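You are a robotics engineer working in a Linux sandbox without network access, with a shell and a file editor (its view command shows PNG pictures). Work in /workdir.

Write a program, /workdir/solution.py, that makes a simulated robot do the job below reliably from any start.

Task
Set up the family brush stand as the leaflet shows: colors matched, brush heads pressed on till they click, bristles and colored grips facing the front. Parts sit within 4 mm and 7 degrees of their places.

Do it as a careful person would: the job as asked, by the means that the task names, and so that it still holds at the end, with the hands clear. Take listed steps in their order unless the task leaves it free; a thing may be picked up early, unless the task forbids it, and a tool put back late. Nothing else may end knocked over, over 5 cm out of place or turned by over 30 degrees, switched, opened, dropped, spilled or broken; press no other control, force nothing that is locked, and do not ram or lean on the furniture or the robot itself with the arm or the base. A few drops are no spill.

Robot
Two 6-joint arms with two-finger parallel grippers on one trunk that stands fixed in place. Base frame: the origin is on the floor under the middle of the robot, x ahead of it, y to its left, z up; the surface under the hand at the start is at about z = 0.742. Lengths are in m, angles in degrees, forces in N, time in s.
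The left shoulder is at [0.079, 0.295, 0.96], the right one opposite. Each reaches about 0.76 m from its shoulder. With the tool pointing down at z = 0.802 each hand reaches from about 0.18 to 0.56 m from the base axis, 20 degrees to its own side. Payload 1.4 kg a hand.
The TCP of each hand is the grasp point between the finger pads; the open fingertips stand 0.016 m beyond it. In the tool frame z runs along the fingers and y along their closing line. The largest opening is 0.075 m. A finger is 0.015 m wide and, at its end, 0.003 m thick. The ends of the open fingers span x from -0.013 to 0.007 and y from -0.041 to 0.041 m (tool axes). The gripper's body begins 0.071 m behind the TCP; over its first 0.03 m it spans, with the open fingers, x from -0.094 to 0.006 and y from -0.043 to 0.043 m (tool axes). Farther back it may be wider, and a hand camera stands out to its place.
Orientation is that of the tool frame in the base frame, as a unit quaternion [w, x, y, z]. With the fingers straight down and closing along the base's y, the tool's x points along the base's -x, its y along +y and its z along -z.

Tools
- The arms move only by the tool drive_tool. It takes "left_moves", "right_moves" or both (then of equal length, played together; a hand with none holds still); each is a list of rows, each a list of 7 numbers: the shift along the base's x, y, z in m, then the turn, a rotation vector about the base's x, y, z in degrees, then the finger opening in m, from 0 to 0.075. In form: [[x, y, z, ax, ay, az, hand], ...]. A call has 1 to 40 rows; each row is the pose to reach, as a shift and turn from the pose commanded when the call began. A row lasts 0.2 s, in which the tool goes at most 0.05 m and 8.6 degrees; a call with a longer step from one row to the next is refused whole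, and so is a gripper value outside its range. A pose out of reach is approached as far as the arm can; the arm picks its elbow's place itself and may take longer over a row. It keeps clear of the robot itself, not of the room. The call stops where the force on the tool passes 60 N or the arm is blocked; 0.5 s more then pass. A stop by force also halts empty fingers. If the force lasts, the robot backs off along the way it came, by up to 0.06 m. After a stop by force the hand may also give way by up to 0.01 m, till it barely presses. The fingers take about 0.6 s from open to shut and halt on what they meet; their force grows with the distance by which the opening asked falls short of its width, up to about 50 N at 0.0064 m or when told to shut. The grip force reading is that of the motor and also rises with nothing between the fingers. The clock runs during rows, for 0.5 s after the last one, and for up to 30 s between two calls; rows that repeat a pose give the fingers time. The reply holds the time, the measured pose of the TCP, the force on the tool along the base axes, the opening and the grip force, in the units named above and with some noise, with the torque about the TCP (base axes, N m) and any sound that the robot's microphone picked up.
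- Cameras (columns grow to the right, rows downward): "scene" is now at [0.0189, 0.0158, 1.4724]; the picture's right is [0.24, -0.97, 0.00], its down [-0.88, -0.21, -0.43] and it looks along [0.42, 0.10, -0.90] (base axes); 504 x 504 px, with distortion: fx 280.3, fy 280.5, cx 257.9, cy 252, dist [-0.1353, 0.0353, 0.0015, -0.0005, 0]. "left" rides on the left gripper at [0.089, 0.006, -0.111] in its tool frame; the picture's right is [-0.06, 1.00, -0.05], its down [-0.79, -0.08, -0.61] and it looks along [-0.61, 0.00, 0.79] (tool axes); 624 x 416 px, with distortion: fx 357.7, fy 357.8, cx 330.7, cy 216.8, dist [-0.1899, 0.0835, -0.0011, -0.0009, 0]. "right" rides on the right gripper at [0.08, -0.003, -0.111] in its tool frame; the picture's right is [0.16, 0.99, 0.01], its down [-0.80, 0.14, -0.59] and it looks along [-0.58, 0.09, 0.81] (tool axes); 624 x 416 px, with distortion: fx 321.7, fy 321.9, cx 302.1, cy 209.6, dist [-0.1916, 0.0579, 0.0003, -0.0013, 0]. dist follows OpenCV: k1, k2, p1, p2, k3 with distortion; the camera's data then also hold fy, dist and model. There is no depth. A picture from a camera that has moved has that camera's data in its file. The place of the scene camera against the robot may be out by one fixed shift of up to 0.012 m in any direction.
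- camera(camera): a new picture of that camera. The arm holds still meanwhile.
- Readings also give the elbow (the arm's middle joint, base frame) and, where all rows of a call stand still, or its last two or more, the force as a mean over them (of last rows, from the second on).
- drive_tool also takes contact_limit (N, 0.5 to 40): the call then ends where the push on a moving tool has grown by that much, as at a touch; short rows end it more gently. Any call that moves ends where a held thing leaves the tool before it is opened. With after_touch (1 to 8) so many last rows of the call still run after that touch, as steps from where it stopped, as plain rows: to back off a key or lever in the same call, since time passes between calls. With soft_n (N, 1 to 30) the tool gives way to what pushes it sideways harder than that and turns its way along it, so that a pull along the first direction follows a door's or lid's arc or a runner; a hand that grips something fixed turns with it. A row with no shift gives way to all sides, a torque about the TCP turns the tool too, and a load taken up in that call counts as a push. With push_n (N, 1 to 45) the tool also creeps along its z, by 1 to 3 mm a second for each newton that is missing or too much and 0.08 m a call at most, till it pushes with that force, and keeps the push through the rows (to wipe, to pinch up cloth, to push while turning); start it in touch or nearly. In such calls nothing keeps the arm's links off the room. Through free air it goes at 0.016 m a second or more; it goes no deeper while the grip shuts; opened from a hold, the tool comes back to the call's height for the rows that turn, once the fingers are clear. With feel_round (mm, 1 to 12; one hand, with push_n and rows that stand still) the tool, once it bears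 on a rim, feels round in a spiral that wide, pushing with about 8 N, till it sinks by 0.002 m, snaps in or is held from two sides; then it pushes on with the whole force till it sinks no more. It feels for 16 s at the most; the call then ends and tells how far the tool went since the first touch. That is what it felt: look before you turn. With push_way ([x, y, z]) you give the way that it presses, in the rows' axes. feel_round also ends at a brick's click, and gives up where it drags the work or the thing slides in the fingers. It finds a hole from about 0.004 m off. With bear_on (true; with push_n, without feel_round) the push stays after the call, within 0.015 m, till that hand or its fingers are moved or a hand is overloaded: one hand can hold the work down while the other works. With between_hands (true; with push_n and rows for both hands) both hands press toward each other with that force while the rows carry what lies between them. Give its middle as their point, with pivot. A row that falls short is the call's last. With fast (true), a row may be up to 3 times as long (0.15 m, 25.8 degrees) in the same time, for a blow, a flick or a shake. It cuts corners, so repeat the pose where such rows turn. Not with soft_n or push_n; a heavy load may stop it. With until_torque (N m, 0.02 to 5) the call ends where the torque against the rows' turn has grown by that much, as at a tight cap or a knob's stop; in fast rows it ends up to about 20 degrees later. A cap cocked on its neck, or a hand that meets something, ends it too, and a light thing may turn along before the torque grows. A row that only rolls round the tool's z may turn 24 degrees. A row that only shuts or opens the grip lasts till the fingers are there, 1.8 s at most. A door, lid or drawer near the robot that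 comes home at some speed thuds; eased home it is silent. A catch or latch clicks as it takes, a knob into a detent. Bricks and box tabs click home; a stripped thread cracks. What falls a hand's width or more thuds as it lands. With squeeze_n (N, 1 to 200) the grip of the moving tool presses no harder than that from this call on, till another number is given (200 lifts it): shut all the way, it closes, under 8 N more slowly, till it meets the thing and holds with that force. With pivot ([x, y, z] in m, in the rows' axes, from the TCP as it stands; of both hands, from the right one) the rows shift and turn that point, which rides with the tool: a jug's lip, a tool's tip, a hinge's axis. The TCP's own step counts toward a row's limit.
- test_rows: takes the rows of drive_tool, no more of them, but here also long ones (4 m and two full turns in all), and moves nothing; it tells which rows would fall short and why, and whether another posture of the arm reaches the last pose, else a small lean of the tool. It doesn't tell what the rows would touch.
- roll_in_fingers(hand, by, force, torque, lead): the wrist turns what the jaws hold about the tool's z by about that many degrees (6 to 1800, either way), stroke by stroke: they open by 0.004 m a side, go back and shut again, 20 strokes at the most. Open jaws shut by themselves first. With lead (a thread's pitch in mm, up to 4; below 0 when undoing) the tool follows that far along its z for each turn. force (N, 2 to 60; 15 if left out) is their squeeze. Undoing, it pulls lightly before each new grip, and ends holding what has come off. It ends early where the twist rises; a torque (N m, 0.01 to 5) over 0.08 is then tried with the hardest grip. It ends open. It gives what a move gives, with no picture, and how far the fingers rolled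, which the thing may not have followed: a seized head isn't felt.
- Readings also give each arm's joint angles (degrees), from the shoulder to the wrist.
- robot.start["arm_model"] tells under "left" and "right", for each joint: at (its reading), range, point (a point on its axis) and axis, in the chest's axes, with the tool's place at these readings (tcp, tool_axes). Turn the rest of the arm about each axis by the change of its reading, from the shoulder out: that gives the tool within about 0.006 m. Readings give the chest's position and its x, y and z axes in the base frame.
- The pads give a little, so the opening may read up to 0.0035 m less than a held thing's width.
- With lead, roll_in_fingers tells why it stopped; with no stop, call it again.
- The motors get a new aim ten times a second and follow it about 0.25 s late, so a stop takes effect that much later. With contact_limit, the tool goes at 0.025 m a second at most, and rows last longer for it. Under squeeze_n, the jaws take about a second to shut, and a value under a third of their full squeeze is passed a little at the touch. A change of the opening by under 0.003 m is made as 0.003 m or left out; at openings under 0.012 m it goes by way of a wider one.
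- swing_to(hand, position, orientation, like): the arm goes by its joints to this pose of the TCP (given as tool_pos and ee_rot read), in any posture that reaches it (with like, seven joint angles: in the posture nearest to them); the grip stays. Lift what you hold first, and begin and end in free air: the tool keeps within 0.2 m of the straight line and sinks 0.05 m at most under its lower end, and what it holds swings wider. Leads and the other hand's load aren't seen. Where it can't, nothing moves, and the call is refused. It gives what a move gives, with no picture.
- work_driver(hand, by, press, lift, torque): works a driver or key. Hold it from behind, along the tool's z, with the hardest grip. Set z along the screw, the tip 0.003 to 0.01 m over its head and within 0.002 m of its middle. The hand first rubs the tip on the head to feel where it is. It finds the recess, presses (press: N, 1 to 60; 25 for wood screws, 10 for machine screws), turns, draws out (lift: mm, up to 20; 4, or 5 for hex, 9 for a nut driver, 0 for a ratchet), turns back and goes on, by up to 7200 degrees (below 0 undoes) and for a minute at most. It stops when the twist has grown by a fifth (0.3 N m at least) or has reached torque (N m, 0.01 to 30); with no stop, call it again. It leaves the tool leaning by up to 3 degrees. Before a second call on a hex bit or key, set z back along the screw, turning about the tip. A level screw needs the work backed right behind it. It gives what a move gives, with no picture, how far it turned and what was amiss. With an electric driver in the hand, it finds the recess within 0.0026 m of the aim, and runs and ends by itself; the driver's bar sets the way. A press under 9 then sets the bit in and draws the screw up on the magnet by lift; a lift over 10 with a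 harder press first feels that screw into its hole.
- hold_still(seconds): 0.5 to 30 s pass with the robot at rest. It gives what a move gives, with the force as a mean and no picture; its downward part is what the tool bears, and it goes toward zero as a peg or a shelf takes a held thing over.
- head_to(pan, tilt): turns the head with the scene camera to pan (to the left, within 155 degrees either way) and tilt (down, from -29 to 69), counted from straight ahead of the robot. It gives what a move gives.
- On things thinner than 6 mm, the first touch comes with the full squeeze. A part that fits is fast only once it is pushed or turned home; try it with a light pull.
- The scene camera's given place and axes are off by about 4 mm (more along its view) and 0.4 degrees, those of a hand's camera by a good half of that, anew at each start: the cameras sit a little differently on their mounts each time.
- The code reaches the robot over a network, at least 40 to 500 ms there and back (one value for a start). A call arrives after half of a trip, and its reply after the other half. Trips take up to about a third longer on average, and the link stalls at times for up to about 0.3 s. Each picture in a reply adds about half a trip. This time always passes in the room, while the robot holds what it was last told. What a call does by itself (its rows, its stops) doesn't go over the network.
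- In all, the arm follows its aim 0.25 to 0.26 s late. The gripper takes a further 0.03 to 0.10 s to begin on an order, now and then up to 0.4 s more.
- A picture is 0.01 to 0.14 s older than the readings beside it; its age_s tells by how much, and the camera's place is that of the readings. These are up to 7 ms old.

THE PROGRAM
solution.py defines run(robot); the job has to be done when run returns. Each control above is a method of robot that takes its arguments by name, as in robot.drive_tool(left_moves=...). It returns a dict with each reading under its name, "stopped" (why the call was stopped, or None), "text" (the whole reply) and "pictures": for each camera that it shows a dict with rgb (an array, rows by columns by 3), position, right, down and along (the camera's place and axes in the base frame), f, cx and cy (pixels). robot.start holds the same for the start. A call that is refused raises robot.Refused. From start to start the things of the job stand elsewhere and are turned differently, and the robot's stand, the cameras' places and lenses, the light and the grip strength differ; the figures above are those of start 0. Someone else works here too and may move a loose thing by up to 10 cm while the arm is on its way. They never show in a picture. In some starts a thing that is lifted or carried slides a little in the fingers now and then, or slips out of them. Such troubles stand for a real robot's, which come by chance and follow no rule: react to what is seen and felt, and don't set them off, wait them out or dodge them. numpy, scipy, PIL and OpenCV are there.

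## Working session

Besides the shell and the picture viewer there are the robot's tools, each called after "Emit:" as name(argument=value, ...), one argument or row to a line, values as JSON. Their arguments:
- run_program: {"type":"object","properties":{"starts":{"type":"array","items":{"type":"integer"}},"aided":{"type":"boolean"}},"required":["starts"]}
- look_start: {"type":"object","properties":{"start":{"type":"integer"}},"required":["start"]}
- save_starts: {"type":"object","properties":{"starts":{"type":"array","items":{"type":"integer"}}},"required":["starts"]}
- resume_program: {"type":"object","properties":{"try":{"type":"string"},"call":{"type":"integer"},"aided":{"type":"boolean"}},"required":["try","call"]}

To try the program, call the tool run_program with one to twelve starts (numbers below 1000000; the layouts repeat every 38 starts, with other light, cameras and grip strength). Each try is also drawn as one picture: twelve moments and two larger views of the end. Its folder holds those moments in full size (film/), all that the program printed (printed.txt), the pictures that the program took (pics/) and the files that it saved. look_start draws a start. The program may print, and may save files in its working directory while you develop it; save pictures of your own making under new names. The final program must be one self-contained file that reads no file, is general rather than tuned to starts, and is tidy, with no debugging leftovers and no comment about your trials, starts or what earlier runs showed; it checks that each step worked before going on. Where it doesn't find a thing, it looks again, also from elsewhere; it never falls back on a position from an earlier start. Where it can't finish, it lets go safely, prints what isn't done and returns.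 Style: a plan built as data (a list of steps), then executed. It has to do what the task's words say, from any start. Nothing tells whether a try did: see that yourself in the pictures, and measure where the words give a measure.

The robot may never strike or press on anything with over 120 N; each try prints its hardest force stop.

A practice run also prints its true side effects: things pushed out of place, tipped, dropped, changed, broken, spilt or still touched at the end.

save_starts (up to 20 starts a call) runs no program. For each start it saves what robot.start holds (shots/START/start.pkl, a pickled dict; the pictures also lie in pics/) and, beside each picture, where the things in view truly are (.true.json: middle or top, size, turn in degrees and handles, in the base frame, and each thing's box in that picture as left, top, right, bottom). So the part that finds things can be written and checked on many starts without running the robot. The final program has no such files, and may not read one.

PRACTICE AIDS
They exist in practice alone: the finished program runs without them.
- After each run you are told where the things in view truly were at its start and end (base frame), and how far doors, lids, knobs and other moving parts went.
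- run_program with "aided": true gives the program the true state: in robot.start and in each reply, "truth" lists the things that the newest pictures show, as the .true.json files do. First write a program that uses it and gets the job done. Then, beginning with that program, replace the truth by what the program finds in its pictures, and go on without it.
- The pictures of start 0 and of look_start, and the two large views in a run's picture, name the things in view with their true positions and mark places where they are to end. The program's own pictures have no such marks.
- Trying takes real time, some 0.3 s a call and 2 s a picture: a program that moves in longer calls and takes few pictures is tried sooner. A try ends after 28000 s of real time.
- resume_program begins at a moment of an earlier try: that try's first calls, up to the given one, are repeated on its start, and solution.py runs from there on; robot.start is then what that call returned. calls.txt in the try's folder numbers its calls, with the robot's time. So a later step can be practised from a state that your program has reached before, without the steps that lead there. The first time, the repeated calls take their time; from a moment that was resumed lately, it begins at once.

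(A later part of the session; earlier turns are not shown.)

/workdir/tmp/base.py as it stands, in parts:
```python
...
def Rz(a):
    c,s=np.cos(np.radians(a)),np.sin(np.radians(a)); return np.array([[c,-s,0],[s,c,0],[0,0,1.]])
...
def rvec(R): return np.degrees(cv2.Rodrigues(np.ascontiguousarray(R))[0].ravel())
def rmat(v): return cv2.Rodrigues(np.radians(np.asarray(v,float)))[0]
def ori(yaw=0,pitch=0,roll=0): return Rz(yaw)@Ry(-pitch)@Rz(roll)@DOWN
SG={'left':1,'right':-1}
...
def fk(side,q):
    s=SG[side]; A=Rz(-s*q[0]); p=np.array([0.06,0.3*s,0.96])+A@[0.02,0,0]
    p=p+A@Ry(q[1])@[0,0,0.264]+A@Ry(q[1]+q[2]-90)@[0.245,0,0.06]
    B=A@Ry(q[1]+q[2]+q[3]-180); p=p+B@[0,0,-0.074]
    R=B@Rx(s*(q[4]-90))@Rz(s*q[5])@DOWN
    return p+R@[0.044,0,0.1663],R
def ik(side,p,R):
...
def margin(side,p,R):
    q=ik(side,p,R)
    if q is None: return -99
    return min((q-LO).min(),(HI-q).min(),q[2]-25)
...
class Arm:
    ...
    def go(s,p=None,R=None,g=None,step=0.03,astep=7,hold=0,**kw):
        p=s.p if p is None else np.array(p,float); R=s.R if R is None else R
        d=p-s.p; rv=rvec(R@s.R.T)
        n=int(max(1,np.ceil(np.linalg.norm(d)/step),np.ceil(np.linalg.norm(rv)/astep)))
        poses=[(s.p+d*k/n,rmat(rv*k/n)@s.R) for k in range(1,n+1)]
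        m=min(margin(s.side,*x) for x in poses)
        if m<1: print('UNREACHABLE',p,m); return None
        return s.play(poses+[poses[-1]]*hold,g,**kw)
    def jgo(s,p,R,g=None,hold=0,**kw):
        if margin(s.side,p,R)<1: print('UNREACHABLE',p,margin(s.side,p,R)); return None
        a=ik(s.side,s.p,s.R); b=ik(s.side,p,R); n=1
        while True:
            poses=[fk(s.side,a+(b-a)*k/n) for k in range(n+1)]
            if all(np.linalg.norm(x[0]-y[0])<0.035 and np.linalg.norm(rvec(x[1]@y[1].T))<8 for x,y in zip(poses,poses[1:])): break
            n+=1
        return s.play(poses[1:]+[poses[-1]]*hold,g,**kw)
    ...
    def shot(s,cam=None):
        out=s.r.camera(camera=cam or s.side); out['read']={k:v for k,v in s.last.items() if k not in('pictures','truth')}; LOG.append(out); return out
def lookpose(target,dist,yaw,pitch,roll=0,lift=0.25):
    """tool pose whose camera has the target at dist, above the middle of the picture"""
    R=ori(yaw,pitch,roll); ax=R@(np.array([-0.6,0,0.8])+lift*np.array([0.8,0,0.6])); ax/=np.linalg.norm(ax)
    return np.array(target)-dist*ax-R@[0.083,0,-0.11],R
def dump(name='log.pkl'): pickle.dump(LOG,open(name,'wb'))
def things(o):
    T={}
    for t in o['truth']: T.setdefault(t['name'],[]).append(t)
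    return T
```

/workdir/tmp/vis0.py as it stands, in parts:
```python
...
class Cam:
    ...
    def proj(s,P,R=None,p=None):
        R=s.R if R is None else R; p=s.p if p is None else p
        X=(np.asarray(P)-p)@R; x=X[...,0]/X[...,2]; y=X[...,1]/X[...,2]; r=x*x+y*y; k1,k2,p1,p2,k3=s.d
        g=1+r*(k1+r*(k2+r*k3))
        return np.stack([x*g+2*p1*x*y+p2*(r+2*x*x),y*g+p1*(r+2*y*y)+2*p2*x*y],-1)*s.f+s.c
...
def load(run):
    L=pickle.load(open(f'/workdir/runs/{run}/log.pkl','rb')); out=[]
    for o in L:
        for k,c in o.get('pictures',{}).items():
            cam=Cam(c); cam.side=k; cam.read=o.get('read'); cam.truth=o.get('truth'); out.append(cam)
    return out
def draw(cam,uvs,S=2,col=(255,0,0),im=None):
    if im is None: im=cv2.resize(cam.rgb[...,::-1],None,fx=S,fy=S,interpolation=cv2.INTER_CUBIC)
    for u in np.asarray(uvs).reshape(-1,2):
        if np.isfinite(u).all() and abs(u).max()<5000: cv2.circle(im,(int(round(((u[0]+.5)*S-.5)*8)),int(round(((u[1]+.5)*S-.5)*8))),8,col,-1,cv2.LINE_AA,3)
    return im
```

View /workdir/tmp/a.png

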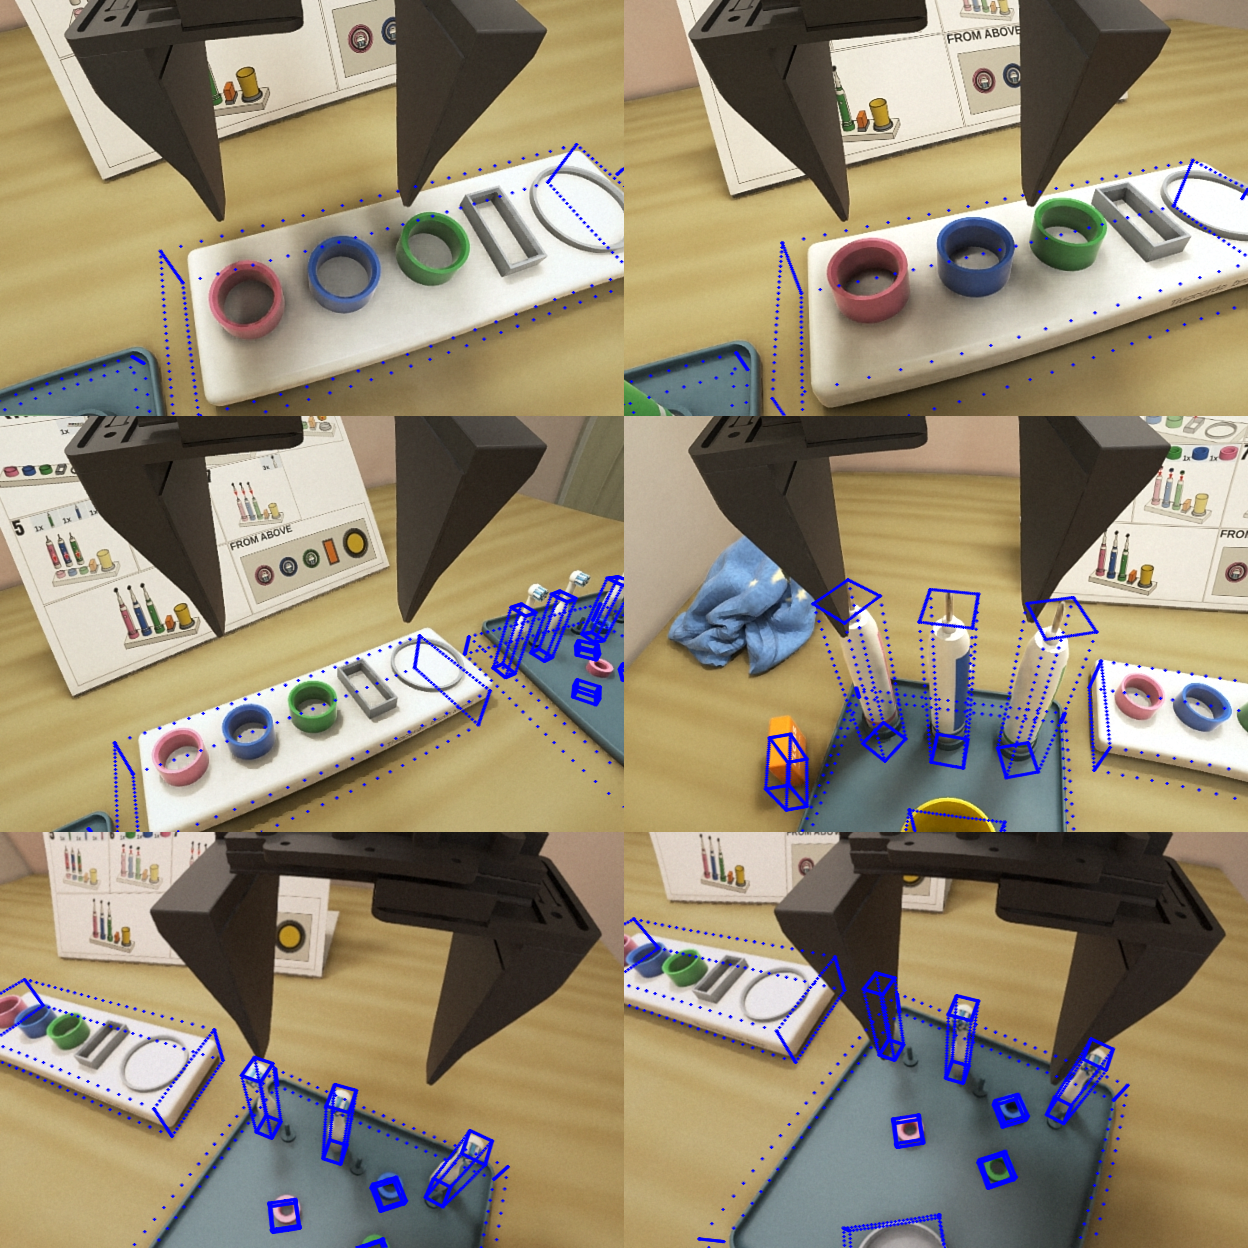

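```bash
cd /workdir; cat tmp/base.py > solution.py; cat >> solution.py <<'E'
def run(robot):
    A={s:Arm(robot,s) for s in SG}
    T=things(robot.start)
    st=T['family brush stand'][0]; sc=np.array(st['centre'])
    hs=[np.array(t['centre']) for t in robot.start['truth'] if 'brush handle' in t['name']]
    rng=np.random.default_rng(int(sc[0]*1000))
    def safe(p,R):
        for l in ([0,0,0.016],[0,0.04,0.016],[0,-0.04,0.016],[0.1,0,-0.1],[-0.1,0.08,-0.07],[-0.1,-0.08,-0.07],[0,0.08,-0.07],[0,-0.08,-0.07]):
            x=p+R@l
            if x[2]<0.86 or x[0]>sc[0]+0.12 or x[0]<0.14: return False
            if x[2]<0.95 and min(np.linalg.norm(x[:2]-h[:2]) for h in hs)<0.11: return False
        return True
    for s in SG:
        A[s].go(A[s].p+[0,0,max(0,0.99-A[s].p[2])],ori(0,10))
        A[s].jgo([0.3,0.42*SG[s],1.02],ori(20*SG[s],25))
    robot.head_to(pan=3,tilt=55); A['left'].shot('scene')
    for s in SG:
        a=A[s]; n=0; tries=0
        while n<24 and tries<200000:
            tries+=1
            az=np.degrees(np.arctan2(sc[1]-0.3*SG[s],sc[0]-0.06))
            p,R=lookpose(sc+Rz(st['yaw'])@[rng.uniform(-0.06,0.0),0,0],rng.uniform(0.22,0.42),az+rng.uniform(-60,60),rng.uniform(-15,50),rng.uniform(-30,30),lift=rng.uniform(0.15,0.4))
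            if margin(s,p,R)<4: continue
            q0=ik(s,a.p,a.R); q1=ik(s,p,R)
            if not all(safe(*fk(s,q0+(q1-q0)*t)) for t in np.linspace(0,1,12)): continue
            a.jgo(p,R,hold=4); a.shot(); n+=1
            if n%4==0:
                a.go(a.p+rng.normal(size=3)*0.004,rmat(rng.normal(size=3)*1.5)@a.R,hold=2); a.shot()
        a.go(a.p+[0,0,max(0,0.98-a.p[2])])
        a.jgo([0.3,0.42*SG[s],1.02],ori(20*SG[s],25))
    dump()
E
```

```text
(no output)
```

Emit:
run_program(
  starts=[0,5,9,11],
  aided=true,
)

```text
start 0: the program ran to its end; ended at 207 s after 130 calls; force stops 0; side effects: none; picture: runs/006_start0/film.png
truly, at the start (base frame, m): family brush stand middle [0.48, 0.104, 0.763], turned -88.0 degrees; pink toothbrush handle middle [0.41, 0.433, 0.83], turned 68.0 degrees; pink ring middle [0.416, -0.157, 0.75], turned 30.0 degrees; blue toothbrush handle middle [0.417, 0.373, 0.83], turned 4.0 degrees; blue ring middle [0.455, -0.221, 0.75], turned 125.0 degrees; green toothbrush handle middle [0.423, 0.314, 0.83], turned 24.0 degrees; green ring middle [0.41, -0.222, 0.75], turned -144.0 degrees; floss box middle [0.35, 0.494, 0.765], turned -61.0 degrees; gray drip saucer middle [0.332, -0.185, 0.753], turned -151.0 degrees; yellow rinsing cup middle [0.312, 0.346, 0.786], turned 98.0 degrees; brush head middle [0.478, -0.116, 0.783], turned -92.0 degrees; brush head middle [0.476, -0.174, 0.783], turned -89.0 degrees; brush head middle [0.469, -0.257, 0.783], turned -103.0 degrees; handle tray middle [0.352, 0.366, 0.75], turned -84.0 degrees; brush head tray middle [0.399, -0.187, 0.754], turned -98.0 degrees; toothbrush leaflet middle [0.739, 0.13, 0.874], turned -80.0 degrees
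truly, at the end (base frame, m): family brush stand middle [0.48, 0.104, 0.763], turned -88.0 degrees; pink toothbrush handle middle [0.41, 0.433, 0.83], turned 68.0 degrees; pink ring middle [0.416, -0.157, 0.75], turned 30.0 degrees; blue toothbrush handle middle [0.417, 0.373, 0.83], turned 4.0 degrees; blue ring middle [0.455, -0.221, 0.75], turned 125.0 degrees; green toothbrush handle middle [0.423, 0.314, 0.83], turned 24.0 degrees; green ring middle [0.41, -0.222, 0.75], turned -144.0 degrees; floss box middle [0.35, 0.494, 0.765], turned -61.0 degrees; gray drip saucer middle [0.332, -0.185, 0.753], turned -151.0 degrees; yellow rinsing cup middle [0.312, 0.346, 0.786], turned 98.0 degrees; brush head middle [0.478, -0.116, 0.783], turned -92.0 degrees; brush head middle [0.476, -0.174, 0.783], turned -89.0 degrees; brush head middle [0.469, -0.257, 0.783], turned -103.0 degrees; handle tray middle [0.352, 0.366, 0.75], turned -84.0 degrees; brush head tray middle [0.399, -0.187, 0.754], turned -98.0 degrees; blue pajama top middle [0.516, 0.641, 0.771], its own corners (two of the hem, then the upper outer ends) [[0.54, 0.653, 0.754], [0.516, 0.659, 0.743], [0.445, 0.72, 0.743], [0.556, 0.545, 0.757]], the middle of its top edge [0.468, 0.616, 0.743], 22% lying open
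4229 -0.0233  0.9221] err [ 1.3 -1.  -7.3] rerr [-1.1  1.  -0.8] qerr [ 0.05  1.29 -0.7   0.58  0.81  0.49] F [1.9, 2.1, -0.4] gap 0.0751 0.1 stop None 
104 right cmd [0.3163 0.0457 0.9209] err [ 0.6  5.4 -5.1] rerr [-0.1  0.5  0.8] qerr [ 0.04  1.4  -0.85 -0.35 -0.75 -0.48] F [1.6, 1.8, 0.7] gap 0.0751 0.1 stop None 
106 right cmd [0.3167 0.0489 0.9184] err [-1.4 -1.6 -2.9] rerr [0.4 0.6 0.2] qerr [-0.25 -0.41  1.09 -0.78 -0.87 -0.03] F [-0.9, -1.2, -1.2] gap 0.0751 0.1 stop None 
108 right cmd [0.3657 0.0844 0.9336] err [-0.7 -3.8  4.3] rerr [-0.2 -1.2  0.1] qerr [ 0.2  -1.48  1.69 -0.86  1.02 -0.51] F [-1.5, -2.7, 0.1] gap 0.0751 0.0 stop None 
110 right cmd [0.3171 0.0878 0.9792] err [ 0.4 -1.9  3.9] rerr [ 0.3 -0.9  0.7] qerr [ 0.03 -1.25  1.25 -0.88  0.37 -0.85] F [-1.4, -2.8, -1.9] gap 0.0751 0.1 stop None 
112 right cmd [0.4493 0.0374 0.9197] err [-5.1 -4.7  3.1] rerr [-1.   0.2 -0.8] qerr [ 0.19 -1.44  1.67  0.33  0.95  0.68] F [-2.8, -2.3, -1.5] gap 0.0751 0.0 stop None 
114 right cmd [0.3661 0.0627 0.9428] err [-0.3 -0.6 -9.9] rerr [-0.6  1.3  0.6] qerr [-0.24  1.33 -0.09  0.05 -0.77 -0.66] F [1.8, 2.1, 0.5] gap 0.0751 0.0 stop None 
116 right cmd [0.3659 0.0689 0.9456] err [-0.5 -0.2 -8.8] rerr [-1.   1.4  0.6] qerr [-0.15  1.82 -1.26  1.12 -0.63 -0.58] F [3.3, 2.0, 1.1] gap 0.0751 0.0 stop None 
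118 right cmd [0.4209 0.0338 0.9648] err [-0.6 -1.2  5.8] rerr [ 0.1 -1.4 -0.8] qerr [ 0.24 -2.68  3.66 -2.24  1.09  0.81] F [-3.3, -2.4, -1.9] gap 0.0751 0.1 stop None 
120 right cmd [ 0.3926 -0.0206  0.9446] err [-0.1 -0.2 -7.2] rerr [-1.5  0.5  0.3] qerr [ 0.33  1.25 -0.56  0.69  0.75 -0.54] F [2.2, 1.5, 0.5] gap 0.0751 0.1 stop None 
122 right cmd [0.2829 0.0292 0.9271] err [-2.4  1.1 -5. ] rerr [-1.3  1.   1. ] qerr [ 0.1   1.   -0.72  1.08 -0.87 -0.49] F [0.4, 1.7, 0.6] gap 0.0751 0.1 stop None 
124 right cmd [0.3418 0.0775 0.9836] err [-1.1 -2.5  3.3] rerr [-0.  -1.   0.4] qerr [ 0.21 -1.29  1.44 -0.8   0.69 -0.46] F [-1.3, -3.6, -0.9] gap 0.0751 0.1 stop None 
126 right cmd [0.3387 0.073  0.9882] err [-0.2  2.5 -2.1] rerr [0.2 0.5 0.7] qerr [-0.07  0.49 -0.33 -0.2  -0.83 -0.54] F [1.0, 1.8, 0.4] gap 0.0751 0.0 stop None 
128 right cmd [0.3387 0.073  0.9882] err [-0.2  2.5 -2.1] rerr [0.1 0.5 0.6] qerr [-0.04  0.6  -0.51 -0.01 -0.72 -0.4 ] F [0.2, 2.4, 0.3] gap 0.0751 0.0 stop None 
129 right cmd [ 0.3  -0.42  1.02] err [ 1.6 -1.1 -0.3] rerr [-0.1  0.9 -1.4] qerr [ 0.44  1.11 -0.96  0.59  1.19  1.5 ] F [1.0, -1.0, 1.6] gap 0.0751 0.1 stop None

start 5: the program ran to its end; ended at 176 s after 130 calls; force stops 0; side effects: none; picture: runs/006_start5/film.png
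truly, at the start (base frame, m): family brush stand middle [0.409, 0.081, 0.763], turned 128.0 degrees; pink toothbrush handle middle [0.328, 0.445, 0.83], turned -156.0 degrees; pink ring middle [0.47, -0.307, 0.746], turned -94.0 degrees; blue toothbrush handle middle [0.36, 0.329, 0.83], turned -179.0 degrees; blue ring middle [0.383, -0.133, 0.75], turned 139.0 degrees; green toothbrush handle middle [0.344, 0.387, 0.83], turned 79.0 degrees; green ring middle [0.362, -0.202, 0.75], turned -52.0 degrees; floss box middle [0.223, 0.492, 0.765], turned 17.0 degrees; gray drip saucer middle [0.321, -0.172, 0.754], turned -99.0 degrees; yellow rinsing cup middle [0.236, 0.34, 0.787], turned 173.0 degrees; brush head middle [0.432, -0.124, 0.787], turned -87.0 degrees; brush head middle [0.425, -0.211, 0.783], turned -68.0 degrees; brush head middle [0.44, -0.257, 0.783], turned -89.0 degrees; brush head tray middle [0.372, -0.186, 0.754], turned -87.0 degrees; handle tray middle [0.281, 0.37, 0.75], turned -75.0 degrees; toothbrush leaflet middle [0.696, 0.148, 0.875], turned -67.0 degrees
truly, at the end (base frame, m): family brush stand middle [0.409, 0.081, 0.763], turned 128.0 degrees; pink toothbrush handle middle [0.328, 0.445, 0.83], turned -156.0 degrees; pink ring middle [0.47, -0.307, 0.746], turned -94.0 degrees; blue toothbrush handle middle [0.36, 0.329, 0.83], turned -179.0 degrees; blue ring middle [0.383, -0.133, 0.75], turned 139.0 degrees; green toothbrush handle middle [0.344, 0.387, 0.83], turned 79.0 degrees; green ring middle [0.362, -0.202, 0.75], turned -52.0 degrees; floss box middle [0.223, 0.492, 0.765], turned 17.0 degrees; gray drip saucer middle [0.321, -0.172, 0.754], turned -99.0 degrees; yellow rinsing cup middle [0.236, 0.34, 0.787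], turned 173.0 degrees; brush head middle [0.432, -0.124, 0.787], turned -87.0 degrees; brush head middle [0.425, -0.211, 0.783], turned -68.0 degrees; brush head middle [0.44, -0.257, 0.783], turned -89.0 degrees; handle tray middle [0.281, 0.37, 0.75], turned -75.0 degrees; brush head tray middle [0.372, -0.186, 0.754], turned -87.0 degrees; blue pajama top middle [0.479, 0.648, 0.772], its own corners (two of the hem, then the upper outer ends) [[0.503, 0.66, 0.754], [0.479, 0.666, 0.744], [0.409, 0.728, 0.744], [0.518, 0.552, 0.758]], the middle of its top edge [0.431, 0.623, 0.744], 22% lying open
 0.9139] err [-5.5 -5.2 -2.4] rerr [-0.3  0.8  0.6] qerr [-0.16 -1.    1.33  0.33 -0.77 -0.42] F [-1.1, -2.8, 0.0] gap 0.075 0.0 stop None 
104 right cmd [0.3494 0.0712 0.9124] err [ 0.3 -2.4  4.1] rerr [0.9 0.2 0.4] qerr [-0.42 -1.49  1.55 -1.01 -0.75 -0.71] F [-1.7, -2.6, -0.3] gap 0.075 0.1 stop None 
106 right cmd [0.3498 0.0804 0.9153] err [ 1.8 -2.2 -2.4] rerr [-0.8  0.1 -1. ] qerr [-0.16  0.83 -0.92  1.07  0.57  0.77] F [1.0, 2.9, 0.1] gap 0.075 0.2 stop None 
108 right cmd [0.411  0.0075 0.892 ] err [-0.9  0.6  5.4] rerr [ 0.5 -1.  -0.6] qerr [ 0.22 -1.6   1.65 -1.11  0.44  0.76] F [-3.4, -2.6, -1.1] gap 0.075 0.0 stop None 
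110 right cmd [ 0.4224 -0.0252  0.8823] err [-3.1 -0.3 -9.5] rerr [-1.3  1.4 -0.3] qerr [ 0.39  1.32 -0.32  0.55  0.65  0.56] F [1.7, 0.7, 1.0] gap 0.075 0.1 stop None 
112 right cmd [ 0.2994 -0.1119  0.9591] err [6.5 2.5 0.6] rerr [ 0.6 -0.4  0.2] qerr [-0.55  0.93 -0.77 -0.76 -0.54 -0.6 ] F [1.5, 0.8, 0.7] gap 0.075 0.1 stop None 
114 right cmd [ 0.3517 -0.0173  0.8988] err [-4.5 -7.6 -0.9] rerr [-0.7  0.9  0.4] qerr [-0.53 -0.76  0.84  1.11 -0.5  -0.77] F [-0.5, -1.3, -0.8] gap 0.075 0.2 stop None 
116 right cmd [ 0.3545 -0.0147  0.9033] err [ 1.  -3.1  2.7] rerr [ 0.8 -0.2  0.3] qerr [-0.72 -0.96  0.86 -0.62 -0.9  -0.66] F [-1.3, -1.4, 0.2] gap 0.075 0.1 stop None 
118 right cmd [0.368  0.0702 0.8868] err [-1.4 -0.5  6.3] rerr [ 1.1 -0.1  0.8] qerr [-0.15 -1.75  1.66 -1.09 -0.82 -0.78] F [-2.7, -3.4, -1.0] gap 0.075 0.1 stop None 
120 right cmd [0.3709 0.0115 0.9348] err [-2.3  1.4 -5.3] rerr [-1.1  0.8 -0.2] qerr [ 0.44  1.35 -1.02  1.09  0.4   0.57] F [0.0, 1.8, 0.4] gap 0.075 0.1 stop None 
122 right cmd [ 0.3828 -0.1369  0.9112] err [-0.7  0.2 -4. ] rerr [-0.7  1.2 -0.1] qerr [ 0.25  1.11 -0.8   1.    0.41  0.21] F [1.6, 1.5, -0.2] gap 0.075 0.1 stop None 
124 right cmd [ 0.4106 -0.0729  0.9044] err [-1.7 -2.5  2.6] rerr [ 0.8 -0.7  0.7] qerr [-0.37 -1.46  1.63 -0.91 -0.63 -0.97] F [-1.4, -2.0, -0.4] gap 0.075 0.0 stop None 
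126 right cmd [ 0.4107 -0.0694  0.9036] err [-0.1 -2.9 -2.2] rerr [-0.2  1.   0.3] qerr [-0.55  0.61 -0.57  1.09 -0.64 -0.66] F [1.6, 0.4, 0.9] gap 0.075 0.0 stop None 
128 right cmd [ 0.4107 -0.0694  0.98  ] err [ 8.3  1.7 -9.2] rerr [ 0.8 -0.8  0.2] qerr [-0.57  0.81  1.3  -3.05 -0.5  -0.68] F [1.3, -0.6, -1.3] gap 0.075 0.1 stop None 
129 right cmd [ 0.3  -0.42  1.02] err [ 8.1 -0.2  3. ] rerr [-0.6 -1.1  2.2] qerr [ 0.58  0.56 -0.8  -0.94 -0.66 -1.51] F [1.0, -0.6, 0.9] gap 0.075 0.1 stop None

start 9: the program ran to its end; ended at 221 s after 130 calls; force stops 0; side effects: none; picture: runs/006_start9/film.png
truly, at the start (base frame, m): family brush stand middle [0.478, 0.051, 0.77], turned -9.0 degrees; pink toothbrush handle middle [0.505, 0.259, 0.837], turned 162.0 degrees; pink ring middle [0.457, -0.344, 0.753], turned 143.0 degrees; blue toothbrush handle middle [0.505, 0.319, 0.837], turned 41.0 degrees; blue ring middle [0.431, -0.169, 0.757], turned 94.0 degrees; green toothbrush handle middle [0.505, 0.379, 0.837], turned -46.0 degrees; green ring middle [0.364, -0.26, 0.757], turned -159.0 degrees; floss box middle [0.418, 0.39, 0.776], turned -110.0 degrees; gray drip saucer middle [0.339, -0.213, 0.761], turned -173.0 degrees; yellow rinsing cup middle [0.415, 0.27, 0.793], turned 70.0 degrees; brush head middle [0.483, -0.155, 0.794], turned -96.0 degrees; brush head middle [0.477, -0.215, 0.794], turned -96.0 degrees; brush head middle [0.471, -0.276, 0.794], turned -45.0 degrees; handle tray middle [0.44, 0.319, 0.757], turned -90.0 degrees; brush head tray middle [0.414, -0.208, 0.761], turned -96.0 degrees
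truly, at the end (base frame, m): family brush stand middle [0.478, 0.051, 0.77], turned -9.0 degrees; pink toothbrush handle middle [0.505, 0.259, 0.837], turned 162.0 degrees; pink ring middle [0.457, -0.344, 0.753], turned 143.0 degrees; blue toothbrush handle middle [0.505, 0.319, 0.837], turned 41.0 degrees; blue ring middle [0.431, -0.169, 0.757], turned 94.0 degrees; green toothbrush handle middle [0.505, 0.379, 0.837], turned -46.0 degrees; green ring middle [0.364, -0.26, 0.757], turned -159.0 degrees; floss box middle [0.418, 0.39, 0.776], turned -110.0 degrees; gray drip saucer middle [0.339, -0.213, 0.761], turned -173.0 degrees; yellow rinsing cup middle [0.415, 0.27, 0.793], turned 70.0 degrees; brush head middle [0.483, -0.155, 0.794], turned -96.0 degrees; brush head middle [0.477, -0.215, 0.794], turned -96.0 degrees; brush head middle [0.471, -0.276, 0.794], turned -45.0 degrees; handle tray middle [0.44, 0.319, 0.757], turned -90.0 degrees; brush head tray middle [0.414, -0.208, 0.761], turned -96.0 degrees
 [-0.6  1.   0.7] qerr [ 0.05 -1.21  1.37  0.95 -0.51 -0.47] F [-2.2, -1.3, -0.5] gap 0.0749 0.1 stop None 
104 right cmd [ 0.268  -0.0654  0.911 ] err [-0.8 -0.8 -0.2] rerr [-0.5  1.2 -0.5] qerr [-0.29  0.49 -1.07  1.84 -0.43  0.72] F [1.2, 1.6, -0.5] gap 0.0749 0.0 stop None 
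106 right cmd [ 0.2675 -0.0701  0.9193] err [-3.2 -2.3 -8.3] rerr [-0.9  0.7  0.9] qerr [ 0.01  0.51  1.11 -0.66 -0.66 -0.65] F [-0.4, 0.1, -1.6] gap 0.0749 0.0 stop None 
108 right cmd [ 0.3641 -0.0722  1.0149] err [-2.1  1.2  1. ] rerr [ 0.  -0.5 -0.3] qerr [ 0.47 -0.59  0.62 -0.46  0.45  0.64] F [-2.3, -2.1, -1.9] gap 0.0749 0.0 stop None 
110 right cmd [ 0.4257 -0.1208  0.8912] err [-0.9 -0.2 -5.5] rerr [-0.9  1.4 -0.4] qerr [ 0.23  1.28 -0.91  1.05  0.6   0.48] F [2.7, 1.1, 0.6] gap 0.0749 0.0 stop None 
112 right cmd [0.3101 0.0173 0.8973] err [-0.8 -3.  -4. ] rerr [-0.1  0.4  0.6] qerr [-0.37 -0.11  1.03 -0.75 -0.65 -0.81] F [0.2, -0.7, -0.6] gap 0.0749 0.1 stop None 
114 right cmd [ 0.447  -0.0793  0.9238] err [-0.1 -1.4  2.5] rerr [-0.3 -0.6 -0.6] qerr [ 0.02 -0.88  0.72 -0.58  0.62  0.51] F [-3.0, 0.0, -1.2] gap 0.0749 0.2 stop None 
116 right cmd [ 0.4515 -0.0814  0.9236] err [-2.1  1.   4.4] rerr [ 0.5  0.1 -0.2] qerr [ 0.06 -0.74  0.32  0.05 -0.4   0.44] F [-2.1, -0.7, 0.1] gap 0.0749 0.1 stop None 
118 right cmd [ 0.4658 -0.0251  0.8872] err [-8.  -4.2  3.4] rerr [ 0.1  1.2 -0.6] qerr [-0.15 -1.53  1.68  0.57 -0.5   0.67] F [-2.2, -1.4, -0.5] gap 0.0749 0.1 stop None 
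120 right cmd [ 0.4094 -0.1605  0.9436] err [ 7.4  2.2 -3.1] rerr [-0.7 -1.   0.6] qerr [ 0.44  1.18 -0.93 -0.88  0.93 -0.36] F [1.5, 1.4, 0.8] gap 0.0749 0.0 stop None 
122 right cmd [0.4526 0.0087 0.8864] err [-5.8 -2.5  4.3] rerr [-0.1  0.7  0.8] qerr [ 0.06 -1.08  0.82  0.95 -0.5  -0.6 ] F [-1.4, -1.6, -0.9] gap 0.0749 0.1 stop None 
124 right cmd [ 0.3983 -0.1115  0.9525] err [-1.   0.2 -0.7] rerr [-1.3  0.4  0.4] qerr [ 0.52  0.52 -0.99  1.47  0.99 -0.47] F [1.2, 0.3, 1.0] gap 0.0749 0.1 stop None 
126 right cmd [ 0.3996 -0.115   0.9579] err [-3.7  1.7  1.7] rerr [-0.1 -0.8 -0.3] qerr [ 0.66 -1.39  1.37 -1.04  0.77  0.77] F [-2.1, -0.5, -0.5] gap 0.0749 0.1 stop None 
128 right cmd [ 0.3996 -0.115   0.98  ] err [-0.1  2.8 -2.7] rerr [ 0.  -1.1 -0.2] qerr [ 0.62 -0.77  1.76 -2.37  0.71  0.68] F [-2.6, -0.1, 0.1] gap 0.0749 0.0 stop None 
129 right cmd [ 0.3  -0.42  1.02] err [12.1  1.3  3. ] rerr [-0.2 -1.4  1.8] qerr [ 1.02  1.06 -1.14 -1.27 -0.75 -0.56] F [0.9, -0.4, 1.0] gap 0.0749 0.1 stop None

start 11: the program ran to its end; ended at 177 s after 128 calls; force stops 0; side effects: none; picture: runs/006_start11/film.png
truly, at the start (base frame, m): family brush stand middle [0.413, 0.082, 0.77], turned -71.0 degrees; pink toothbrush handle middle [0.383, 0.293, 0.837], turned 179.0 degrees; pink ring middle [0.285, -0.357, 0.753], turned 120.0 degrees; blue toothbrush handle middle [0.384, 0.353, 0.837], turned 111.0 degrees; blue ring middle [0.377, -0.302, 0.757], turned 40.0 degrees; green toothbrush handle middle [0.384, 0.413, 0.837], turned 113.0 degrees; green ring middle [0.378, -0.15, 0.757], turned 150.0 degrees; floss box middle [0.261, 0.395, 0.776], turned -125.0 degrees; gray drip saucer middle [0.307, -0.25, 0.76], turned -86.0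 degrees; yellow rinsing cup middle [0.256, 0.318, 0.793], turned -117.0 degrees; brush head middle [0.421, -0.167, 0.794], turned -89.0 degrees; brush head middle [0.422, -0.227, 0.794], turned -89.0 degrees; brush head middle [0.444, -0.28, 0.79], turned -89.0 degrees; brush head tray middle [0.358, -0.229, 0.761], turned -89.0 degrees; handle tray middle [0.319, 0.354, 0.757], turned -91.0 degrees; toothbrush leaflet middle [0.711, 0.093, 0.881], turned -90.0 degrees
truly, at the end (base frame, m): family brush stand middle [0.413, 0.082, 0.77], turned -71.0 degrees; pink toothbrush handle middle [0.383, 0.293, 0.837], turned 179.0 degrees; pink ring middle [0.285, -0.357, 0.753], turned 120.0 degrees; blue toothbrush handle middle [0.384, 0.353, 0.837], turned 111.0 degrees; blue ring middle [0.377, -0.302, 0.757], turned 40.0 degrees; green toothbrush handle middle [0.384, 0.413, 0.837], turned 113.0 degrees; green ring middle [0.378, -0.15, 0.757], turned 150.0 degrees; floss box middle [0.261, 0.395, 0.776], turned -125.0 degrees; gray drip saucer middle [0.307, -0.25, 0.76], turned -86.0 degrees; yellow rinsing cup middle [0.256, 0.318, 0.793], turned -117.0 degrees; brush head middle [0.421, -0.167, 0.794], turned -89.0 degrees; brush head middle [0.422, -0.227, 0.794], turned -89.0 degrees; brush head middle [0.444, -0.28, 0.79], turned -89.0 degrees; handle tray middle [0.319, 0.354, 0.757], turned -91.0 degrees; brush head tray middle [0.358, -0.229, 0.761], turned -89.0 degrees; blue pajama top middle [0.529, 0.599, 0.778], its own corners (two of the hem, then the upper outer ends) [[0.553, 0.609, 0.761], [0.53, 0.617, 0.75], [0.464, 0.683, 0.75], [0.562, 0.5, 0.764]], the middle of its top edge [0.479, 0.577, 0.75], 22% lying open
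.5] qerr [ 0.28 -0.97  0.43 -0.24  0.76  0.65] F [-2.6, -2.4, -0.9] gap 0.0749 0.1 stop None 
101 right cmd [0.3718 0.0277 0.906 ] err [ 0.3 -0.5 -7.6] rerr [-0.8  1.4  0.3] qerr [-0.23  1.81 -1.35  1.19 -0.54 -0.44] F [2.5, 1.9, 0.6] gap 0.0749 0.1 stop None 
103 right cmd [0.3618 0.0687 0.9526] err [0.5 0.  5.6] rerr [ 1.1 -0.4  0.6] qerr [-0.19 -1.22  0.99 -0.75 -0.59 -0.7 ] F [-2.4, -3.2, -1.0] gap 0.0749 0.1 stop None 
UNREACHABLE [0.3576 0.0713 0.953 ] -99
106 right cmd [0.3417 0.0157 0.932 ] err [-1.8  0.5 -7.4] rerr [-1.4  0.8 -0.4] qerr [ 0.43  1.38 -0.6   0.7   0.64  0.58] F [1.2, 2.6, 0.1] gap 0.0749 0.0 stop None 
108 right cmd [0.3572 0.0207 0.889 ] err [-5.2 -7.3 -0.5] rerr [-1.2 -0.1  0. ] qerr [ 0.1  -1.28  1.75  0.31  0.94 -0.29] F [-1.2, -0.6, -0.8] gap 0.0749 0.1 stop None 
110 right cmd [0.2752 0.0428 0.8962] err [ 0.  -1.  -5.7] rerr [-0.9  1.2  0.5] qerr [-0.46  1.16 -0.63  0.76 -1.   -0.49] F [0.9, 1.8, -0.7] gap 0.0749 0.1 stop None 
112 right cmd [0.3118 0.0717 0.9965] err [-1.7 -0.5  3.5] rerr [ 0.1 -1.1  0.7] qerr [ 0.44 -1.06  0.94 -0.65  0.71 -0.49] F [-2.3, -1.7, -2.2] gap 0.0749 0.1 stop None 
114 right cmd [0.3081 0.0726 0.9996] err [-1.7 -1.   3.8] rerr [ 0.9 -0.3  0.4] qerr [ 0.   -1.47  1.58 -1.08 -0.35 -0.34] F [-2.7, -2.5, -1.8] gap 0.0749 0.0 stop None 
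116 right cmd [ 0.3901 -0.0321  0.894 ] err [-0.9 -1.4 -7.7] rerr [-1.5  1.1 -0.7] qerr [ 0.24  1.2  -0.41  0.53  1.04  0.71] F [2.2, 1.3, -0.9] gap 0.0749 0.0 stop None 
118 right cmd [ 0.3679 -0.0142  0.919 ] err [ 0.2 -0.4 -5. ] rerr [-0.4  1.2  0.3] qerr [-0.26  1.26 -0.82  0.83 -0.61 -0.34] F [1.5, 0.5, 0.4] gap 0.0749 0.1 stop None 
120 right cmd [ 0.3899 -0.0588  0.9661] err [-3.9  2.3  3.6] rerr [ 0.9 -0.1 -0.2] qerr [ 0.29 -1.19  1.04 -0.61 -0.61  0.55] F [-1.6, -1.3, -0.4] gap 0.0749 0.1 stop None 
122 right cmd [0.3546 0.1137 0.9048] err [-3.7 -4.3  4.6] rerr [-0.   0.8  0.2] qerr [-0.16 -1.23  1.    0.59 -0.75 -0.3 ] F [-2.1, -3.5, -1.1] gap 0.0749 0.0 stop None 
124 right cmd [0.3528 0.1158 0.9085] err [  0.1  -3.9 -11.3] rerr [-2.1  0.4  0. ] qerr [ 0.01  1.54 -0.41  0.76  0.76 -0.22] F [1.0, 2.5, 0.9] gap 0.0749 0.1 stop None 
126 right cmd [0.3528 0.1158 0.98  ] err [ 8.8  7.4 15.4] rerr [ 3.4 -2.9 -0. ] qerr [-0.19 -2.05  1.22 -3.72  0.53 -0.34] F [-2.8, -2.3, -0.5] gap 0.0749 0.0 stop None 
127 right cmd [ 0.3  -0.42  1.02] err [-1.7  0.9  0.2] rerr [ 0.3  1.3 -1.8] qerr [ 0.43  0.77 -0.94  1.4   1.19  1.94] F [1.0, 0.1, 1.2] gap 0.0749 0.0 stop None
```

```bash
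ls /workdir/runs
```

```text
002_start1
004_start0
005_start0
006_start0
006_start11
006_start5
006_start9
```

```bash
cd /workdir; cat > tmp/vis1.py <<'E'
from vis0 import *
from scipy.optimize import least_squares
from scipy.spatial import cKDTree
class Solid:
    """A profile (r, z) in mm, swept round a rectangle of half sizes core."""
    CELL=0.00025
    def __init__(s,profile,core=(0,0),at=(0,0,0),colour=None,creases=(),skip=(),R=None):
        s.prof=np.array(profile,float)/1000; s.core=np.array(core,float)/1000; s.at=np.array(at,float)/1000; s.colour=colour; s.creases=creases; s.skip=skip
        s.R=np.eye(3) if R is None else R
        s.z0,s.z1=s.prof[:,1].min(),s.prof[:,1].max(); s.rmax=s.prof[:,0].max()
        s.grid=np.zeros((int((s.z1-s.z0)/s.CELL)+3,int(s.rmax/s.CELL)+3),np.uint8)
        cv2.fillPoly(s.grid,[np.round((s.prof-[0,s.z0])/s.CELL*16+[0,16]).astype(np.int32)],1,shift=4)
        d=np.roll(s.prof,-1,0)-s.prof; s.nrm=np.c_[d[:,1],-d[:,0]]/np.maximum(np.linalg.norm(d,axis=1),1e-9)[:,None]
    def rim(s,r,step):
        """foot points on the core and outward directions all round"""
        a,b=s.core; F=[]; D=[]
        n=int(np.clip(2*np.pi*r/step,16,200))
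        if r>0.0005:
            t=(np.arange(n)+.5)*2*np.pi/n; d=np.c_[np.cos(t),np.sin(t)]; D.append(d); F.append(np.sign(d)*s.core)
        for ax,(h,o) in enumerate(((a,b),(b,a))):
            if h>0:
                n=int(np.clip(2*h/step,2,80)); t=((np.arange(n)+.5)/n*2-1)*h
                for sg in(1,-1):
                    f=np.c_[t,np.full(n,sg*o)]; d=np.tile([0.,sg],(n,1))
                    F.append(f[:,::-1] if ax else f); D.append(d[:,::-1] if ax else d)
        return np.vstack(F),np.vstack(D)
    def contour(s,eye,step):
        e=(eye-s.at)@s.R; P=[];T=[];N=[];K=[]
        m=len(s.prof)
        for i,(r,z) in enumerate(s.prof):
            if i in s.skip or (r<=0 and not s.core.any()): continue
            F,D=s.rim(r,step); p=np.c_[F+r*D,np.full(len(F),z)]; v=e-p
            n1=np.c_[D*s.nrm[i-1,0],np.full(len(F),s.nrm[i-1,1])]; n2=np.c_[D*s.nrm[i,0],np.full(len(F),s.nrm[i,1])]
            f1=(n1*v).sum(1)>0; f2=(n2*v).sum(1)>0
            convex=s.nrm[i-1,0]*s.nrm[i,1]-s.nrm[i-1,1]*s.nrm[i,0]>0
            sil=(f1!=f2)&convex; keep=sil|(f1&f2&(i in s.creases))
            P.append(p[keep]); T.append(np.c_[-D[:,1],D[:,0],0*D[:,0]][keep]); N.append((n1+n2)[keep]); K.append(sil[keep])
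        for i in range(m):
            (r0,z0),(r1,z1)=s.prof[i],s.prof[(i+1)%m]; nr,nz=s.nrm[i]; L=np.hypot(r1-r0,z1-z0)
            if nr<0.2 or L<0.6*step or (i in s.skip and (i+1)%m in s.skip): continue
            for sx,sy in ((1,1),(1,-1),(-1,1),(-1,-1)) if s.core.any() else ((0,0),):
                f=s.core*[sx,sy]; w=e[:2]-f; c=(r0*nr-(e[2]-z0)*nz)/nr/np.linalg.norm(w)
                if abs(c)>=1: continue
                for sg in(1,-1):
                    t=np.arctan2(w[1],w[0])+sg*np.arccos(c); d=np.array([np.cos(t),np.sin(t)])
                    if d[0]*sx<0 or d[1]*sy<0: continue
                    n=int(np.ceil(L/step)); k=(np.arange(n)+.5)/n
                    P.append(np.c_[f+np.outer(r0+(r1-r0)*k,d),z0+(z1-z0)*k]); T.append(np.tile([*((r1-r0)*d/L),(z1-z0)/L],(n,1))); N.append(np.tile([*(nr*d),nz],(n,1))); K.append(np.ones(n,bool))
        P,T,N=np.vstack(P),np.vstack(T),np.vstack(N); N/=np.linalg.norm(N,axis=1)[:,None]
        return P@s.R.T+s.at,T@s.R.T,N@s.R.T,np.concatenate(K)
    def hides(s,P,eye):
        p=(P-s.at)@s.R; v=(eye-s.at)@s.R-p; v/=np.linalg.norm(v,axis=1)[:,None]; v[np.abs(v)<1e-9]=1e-9
        h=s.core+s.rmax; a=(np.array([-h[0],-h[1],s.z0])-p)/v; b=(np.array([h[0],h[1],s.z1])-p)/v
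        t0=np.maximum(np.minimum(a,b).max(1),0); t1=np.minimum(np.maximum(a,b).min(1),np.linalg.norm(eye-P,axis=1))
        out=np.zeros(len(P),bool); i=np.nonzero(t1>t0)[0]
        if len(i):
            x=p[i,None]+v[i,None]*(t0[i,None]+(t1-t0)[i,None]*np.linspace(0.01,0.99,40))[...,None]
            rho=np.linalg.norm(np.maximum(np.abs(x[...,:2])-s.core,0),axis=-1)
            out[i]=s.grid[np.clip(np.round((x[...,2]-s.z0)/s.CELL).astype(int)+1,0,s.grid.shape[0]-1),np.minimum(np.round(rho/s.CELL).astype(int),s.grid.shape[1]-1)].any(1)
        return out
def outline(cam,solids,Ro,po,others=(),px=4,R=None,p=None,hide=True):
    R=cam.R if R is None else R; p=cam.p if p is None else p
    eye=(p-po)@Ro; out=[]
    for j,so in enumerate(solids):
        step=px*np.linalg.norm(eye-so.at)/cam.f[0]
        P,T,N,K=so.contour(eye,step); ok=np.ones(len(P),bool)
        if hide:
            for o in list(solids)+list(others): ok&=~o.hides(P+0.0006*N,eye)
        out.append((P[ok],T[ok],N[ok],K[ok],np.full(ok.sum(),j)))
    P,T,N,K,J=[np.concatenate(x) for x in zip(*out)]
    W=P@Ro.T+po; X=(W-p)@R
    u=cam.proj(W,R,p); t=cam.proj(W+1e-4*T@Ro.T,R,p)-u; n=np.c_[t[:,1],-t[:,0]]/np.maximum(np.linalg.norm(t,axis=1),1e-9)[:,None]
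    n*=np.sign(((cam.proj(W+1e-4*N@Ro.T,R,p)-u)*n).sum(1))[:,None]
    h,w=cam.rgb.shape[:2]
    ok=(X[:,2]>0.55*np.linalg.norm(X,axis=1))
    if hide: ok&=(u[:,0]>3)&(u[:,0]<w-4)&(u[:,1]>3)&(u[:,1]<h-4)
    return P[ok],u[ok],n[ok],K[ok],J[ok]
def profiles(img,u,n,d):
    t=np.c_[-n[:,1],n[:,0]]; acc=0
    for k in(-1,0,1):
        x=((u+k*t)[:,None]+d[None,:,None]*n[:,None]).astype(np.float32)
        acc=acc+cv2.remap(img,x[...,0],x[...,1],cv2.INTER_LINEAR,borderMode=cv2.BORDER_REPLICATE)
    return acc/3
def edges(cam,u,n,reach,mask=None):
    d=np.arange(-reach-1.5,reach+1.51,0.5); c=profiles(cam.img,u,n,d)
    g=np.linalg.norm(c[:,3:]-c[:,:-3],axis=2)/1.5; dm=(d[3:]+d[:-3])/2
    peak=(g[:,1:-1]>=g[:,:-2])&(g[:,1:-1]>g[:,2:])
    sc=np.where(peak,np.sqrt(g[:,1:-1])*np.exp(-0.5*(dm[1:-1]/(0.8*reach))**2),0); k=sc.argmax(1)+1; i=np.arange(len(u))
    a,b,e=g[i,k-1],g[i,k],g[i,k+1]; off=dm[k]+0.25*(a-e)/np.minimum(a-2*b+e,-1e-6)
    ok=(sc.max(1)>0)&(b>4)
    if mask is not None:
        q=np.round(u+off[:,None]*n).astype(int); ok&=~mask[np.clip(q[:,1],0,mask.shape[0]-1),np.clip(q[:,0],0,mask.shape[1]-1)]
    return np.clip(off,-reach-1,reach+1),ok,b
def gripmask(cams):
    m=np.max([cv2.GaussianBlur(c.rgb,(0,0),1).max(2) for c in cams],0)<125
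    m=cv2.morphologyEx(m.astype(np.uint8),cv2.MORPH_OPEN,np.ones((3,3)))
    return cv2.dilate(m,np.ones((7,7)))>0
G0=dict(x0=-115,x1=-64,x2=-13,ro=18,ri=14.7,H=22,top=42,sx=33,sa=12.5,sb=25.5,sh=12,cx=94,co=32,ci=29,ch=4,rc=8,fil=2,La=145,Lb=45)
def stand(g):
    H=g['H']; S=[]
    for k,col in enumerate(('pink','blue','green')):
        h=g['top']-H
        S.append(Solid([(g['ri'],0),(g['ro'],0),(g['ro'],h),(g['ri']+2,h),(g['ri'],h-3)],at=(g[f'x{k}'],0,H),colour=col,creases=(0,1),skip=(4,)))
    S.append(Solid([(0,0),(0.4,0),(0.4,g['sh']),(0,g['sh'])],core=(g['sa']-.4,g['sb']-.4),at=(g['sx'],0,H),skip=(0,3)))
    S.append(Solid([(g['ci'],0),(g['co'],0),(g['co'],g['ch']),(g['ci'],g['ch'])],at=(g['cx'],0,H)))
    rc=g['rc']; f=g['fil']
    S.append(Solid([(0,0),(rc,0),(rc,H-f),(rc-.3*f,H-.3*f),(rc-f,H),(0,H)],core=(g['La']-rc,g['Lb']-rc),skip=(0,1,5)))
    return S
def hsv(cam): return cv2.cvtColor(np.clip(cam.img,0,255)/255,cv2.COLOR_RGB2HSV)
def colmask(cam,col):
    h,s,v=np.moveaxis(hsv(cam),2,0)
    return {'pink':((h>320)|(h<3))&(s>0.3)&(v>0.3),'blue':(h>200)&(h<250)&(s>0.4),'green':(h>85)&(h<150)&(s>0.42)}[col]
def fitcam(cam,solids,Ro,po,reaches=(6,4,3,2,1.5),mask=None,prior=(0.02,6.)):
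    for reach in reaches:
        P,u,n,K,J=outline(cam,solids,Ro,po); off,ok,b=edges(cam,u,n,reach,mask)
        W=(P@Ro.T+po)[ok]; m=(u+off[:,None]*n)[ok]; n=n[ok]; R0,p0=cam.R,cam.p
        def res(x): return np.r_[((cam.proj(W,rmat(x[3:])@R0,p0+x[:3]/1000)-m)*n).sum(1),(p0+x[:3]/1000-cam.p0)/prior[0]*.5,rvec(rmat(x[3:])@R0@cam.R0.T)/prior[1]*.5]
        r=least_squares(res,np.zeros(6),loss='cauchy',f_scale=max(0.4,reach/4)); x=r.x
        cam.R=rmat(x[3:])@R0; cam.p=p0+x[:3]/1000
    e=r.fun[:-6]; cam.m=m; cam.J=J[ok]; cam.e=e
    return np.mean(np.abs(e)<0.6),np.median(np.abs(e)),len(e)
def coarse(cam,Ro,po,g,mask):
    """turn the camera so that the sockets' colours fall on them"""
    M=[cv2.blur((colmask(cam,c)&~mask).astype(np.float32),(7,7)) for c in('pink','blue','green')]
    t=np.linspace(0,2*np.pi,24,endpoint=False); best=(-1,)
    W=[np.c_[g[f'x{k}']+16.5*np.cos(t),16.5*np.sin(t),0*t+38]/1000@Ro.T+po for k in range(3)]
    R0=cam.R0
    for roll in np.arange(-6,6.1,1.5):
        R=R0@Rz(roll); acc=0
        for k in range(3):
            for u in cam.proj(W[k],R).round().astype(int):
                Mp=np.pad(M[k],200) if isinstance(acc,int) or u is None else Mp
                if -150<u[0]<770 and -150<u[1]<560:
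                    acc=acc+cv2.getRectSubPix(M[k],(101,101),(float(u[0]),float(u[1])))
        if isinstance(acc,int): continue
        if acc.max()>best[0]: best=(acc.max(),roll,np.array(np.unravel_index(acc.argmax(),acc.shape))[::-1]-50)
    R=R0@Rz(best[1]); Wa=np.vstack(W); tgt=cam.proj(Wa,R)+best[2]
    r=least_squares(lambda x:(cam.proj(Wa,R@rmat(x))-tgt).ravel(),np.zeros(3)); cam.R=R@rmat(r.x)
E
cat > tmp/t3.py <<'E'
from vis1 import *
C=[c for c in load('006_start0') if c.side!='scene']
st=[t for t in C[0].truth if 'stand' in t['name']][0]; Ro=Rz(st['yaw']); po=np.array([*st['centre'][:2],st['foot_top_z'][0]])
M={s:gripmask([c for c in C if c.side==s]) for s in SG}
S=stand(G0); ims=[]
for c in C[::10]:
    coarse(c,Ro,po,G0,M[c.side]); print(fitcam(c,S,Ro,po,mask=M[c.side]),(c.p-c.p0)*1000,rvec(c.R@c.R0.T))
    ims.append(draw(c,outline(c,S,Ro,po)[1],2)[::-1,::-1][300:])
cv2.imwrite('a.png',np.vstack(ims[:4]))
E
cd tmp; time python3 t3.py
```

```text
(np.float64(0.6681614349775785), np.float64(0.28521366808242277), 223) [19.3569 18.9894 -9.8576] [ 0.0217  4.2956 -0.7061]
(np.float64(0.6604477611940298), np.float64(0.3285419647381601), 268) [16.4022 30.3564 -3.0578] [ 0.0791  4.7338 -2.124 ]
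(np.float64(0.5980861244019139), np.float64(0.44093061485289964), 209) [ 2.0704 21.6598 -2.9532] [ 2.2609  3.4139 -0.3133]
(np.float64(0.7095709570957096), np.float64(0.31181148688346244), 303) [-1.3004  5.2297  4.345 ] [-3.4344  2.2043 -0.7263]
(np.float64(0.6940639269406392), np.float64(0.3391875131425581), 219) [-7.4672  8.5762  6.9775] [-1.7622  2.5896 -1.6   ]
(np.float64(0.7361111111111112), np.float64(0.24953632703958262), 216) [ 0.3009 24.1943  8.4358] [-5.0676  2.5093 -3.5825]
real	0m1.719s
user	0m1.527s
sys	0m0.322s
```

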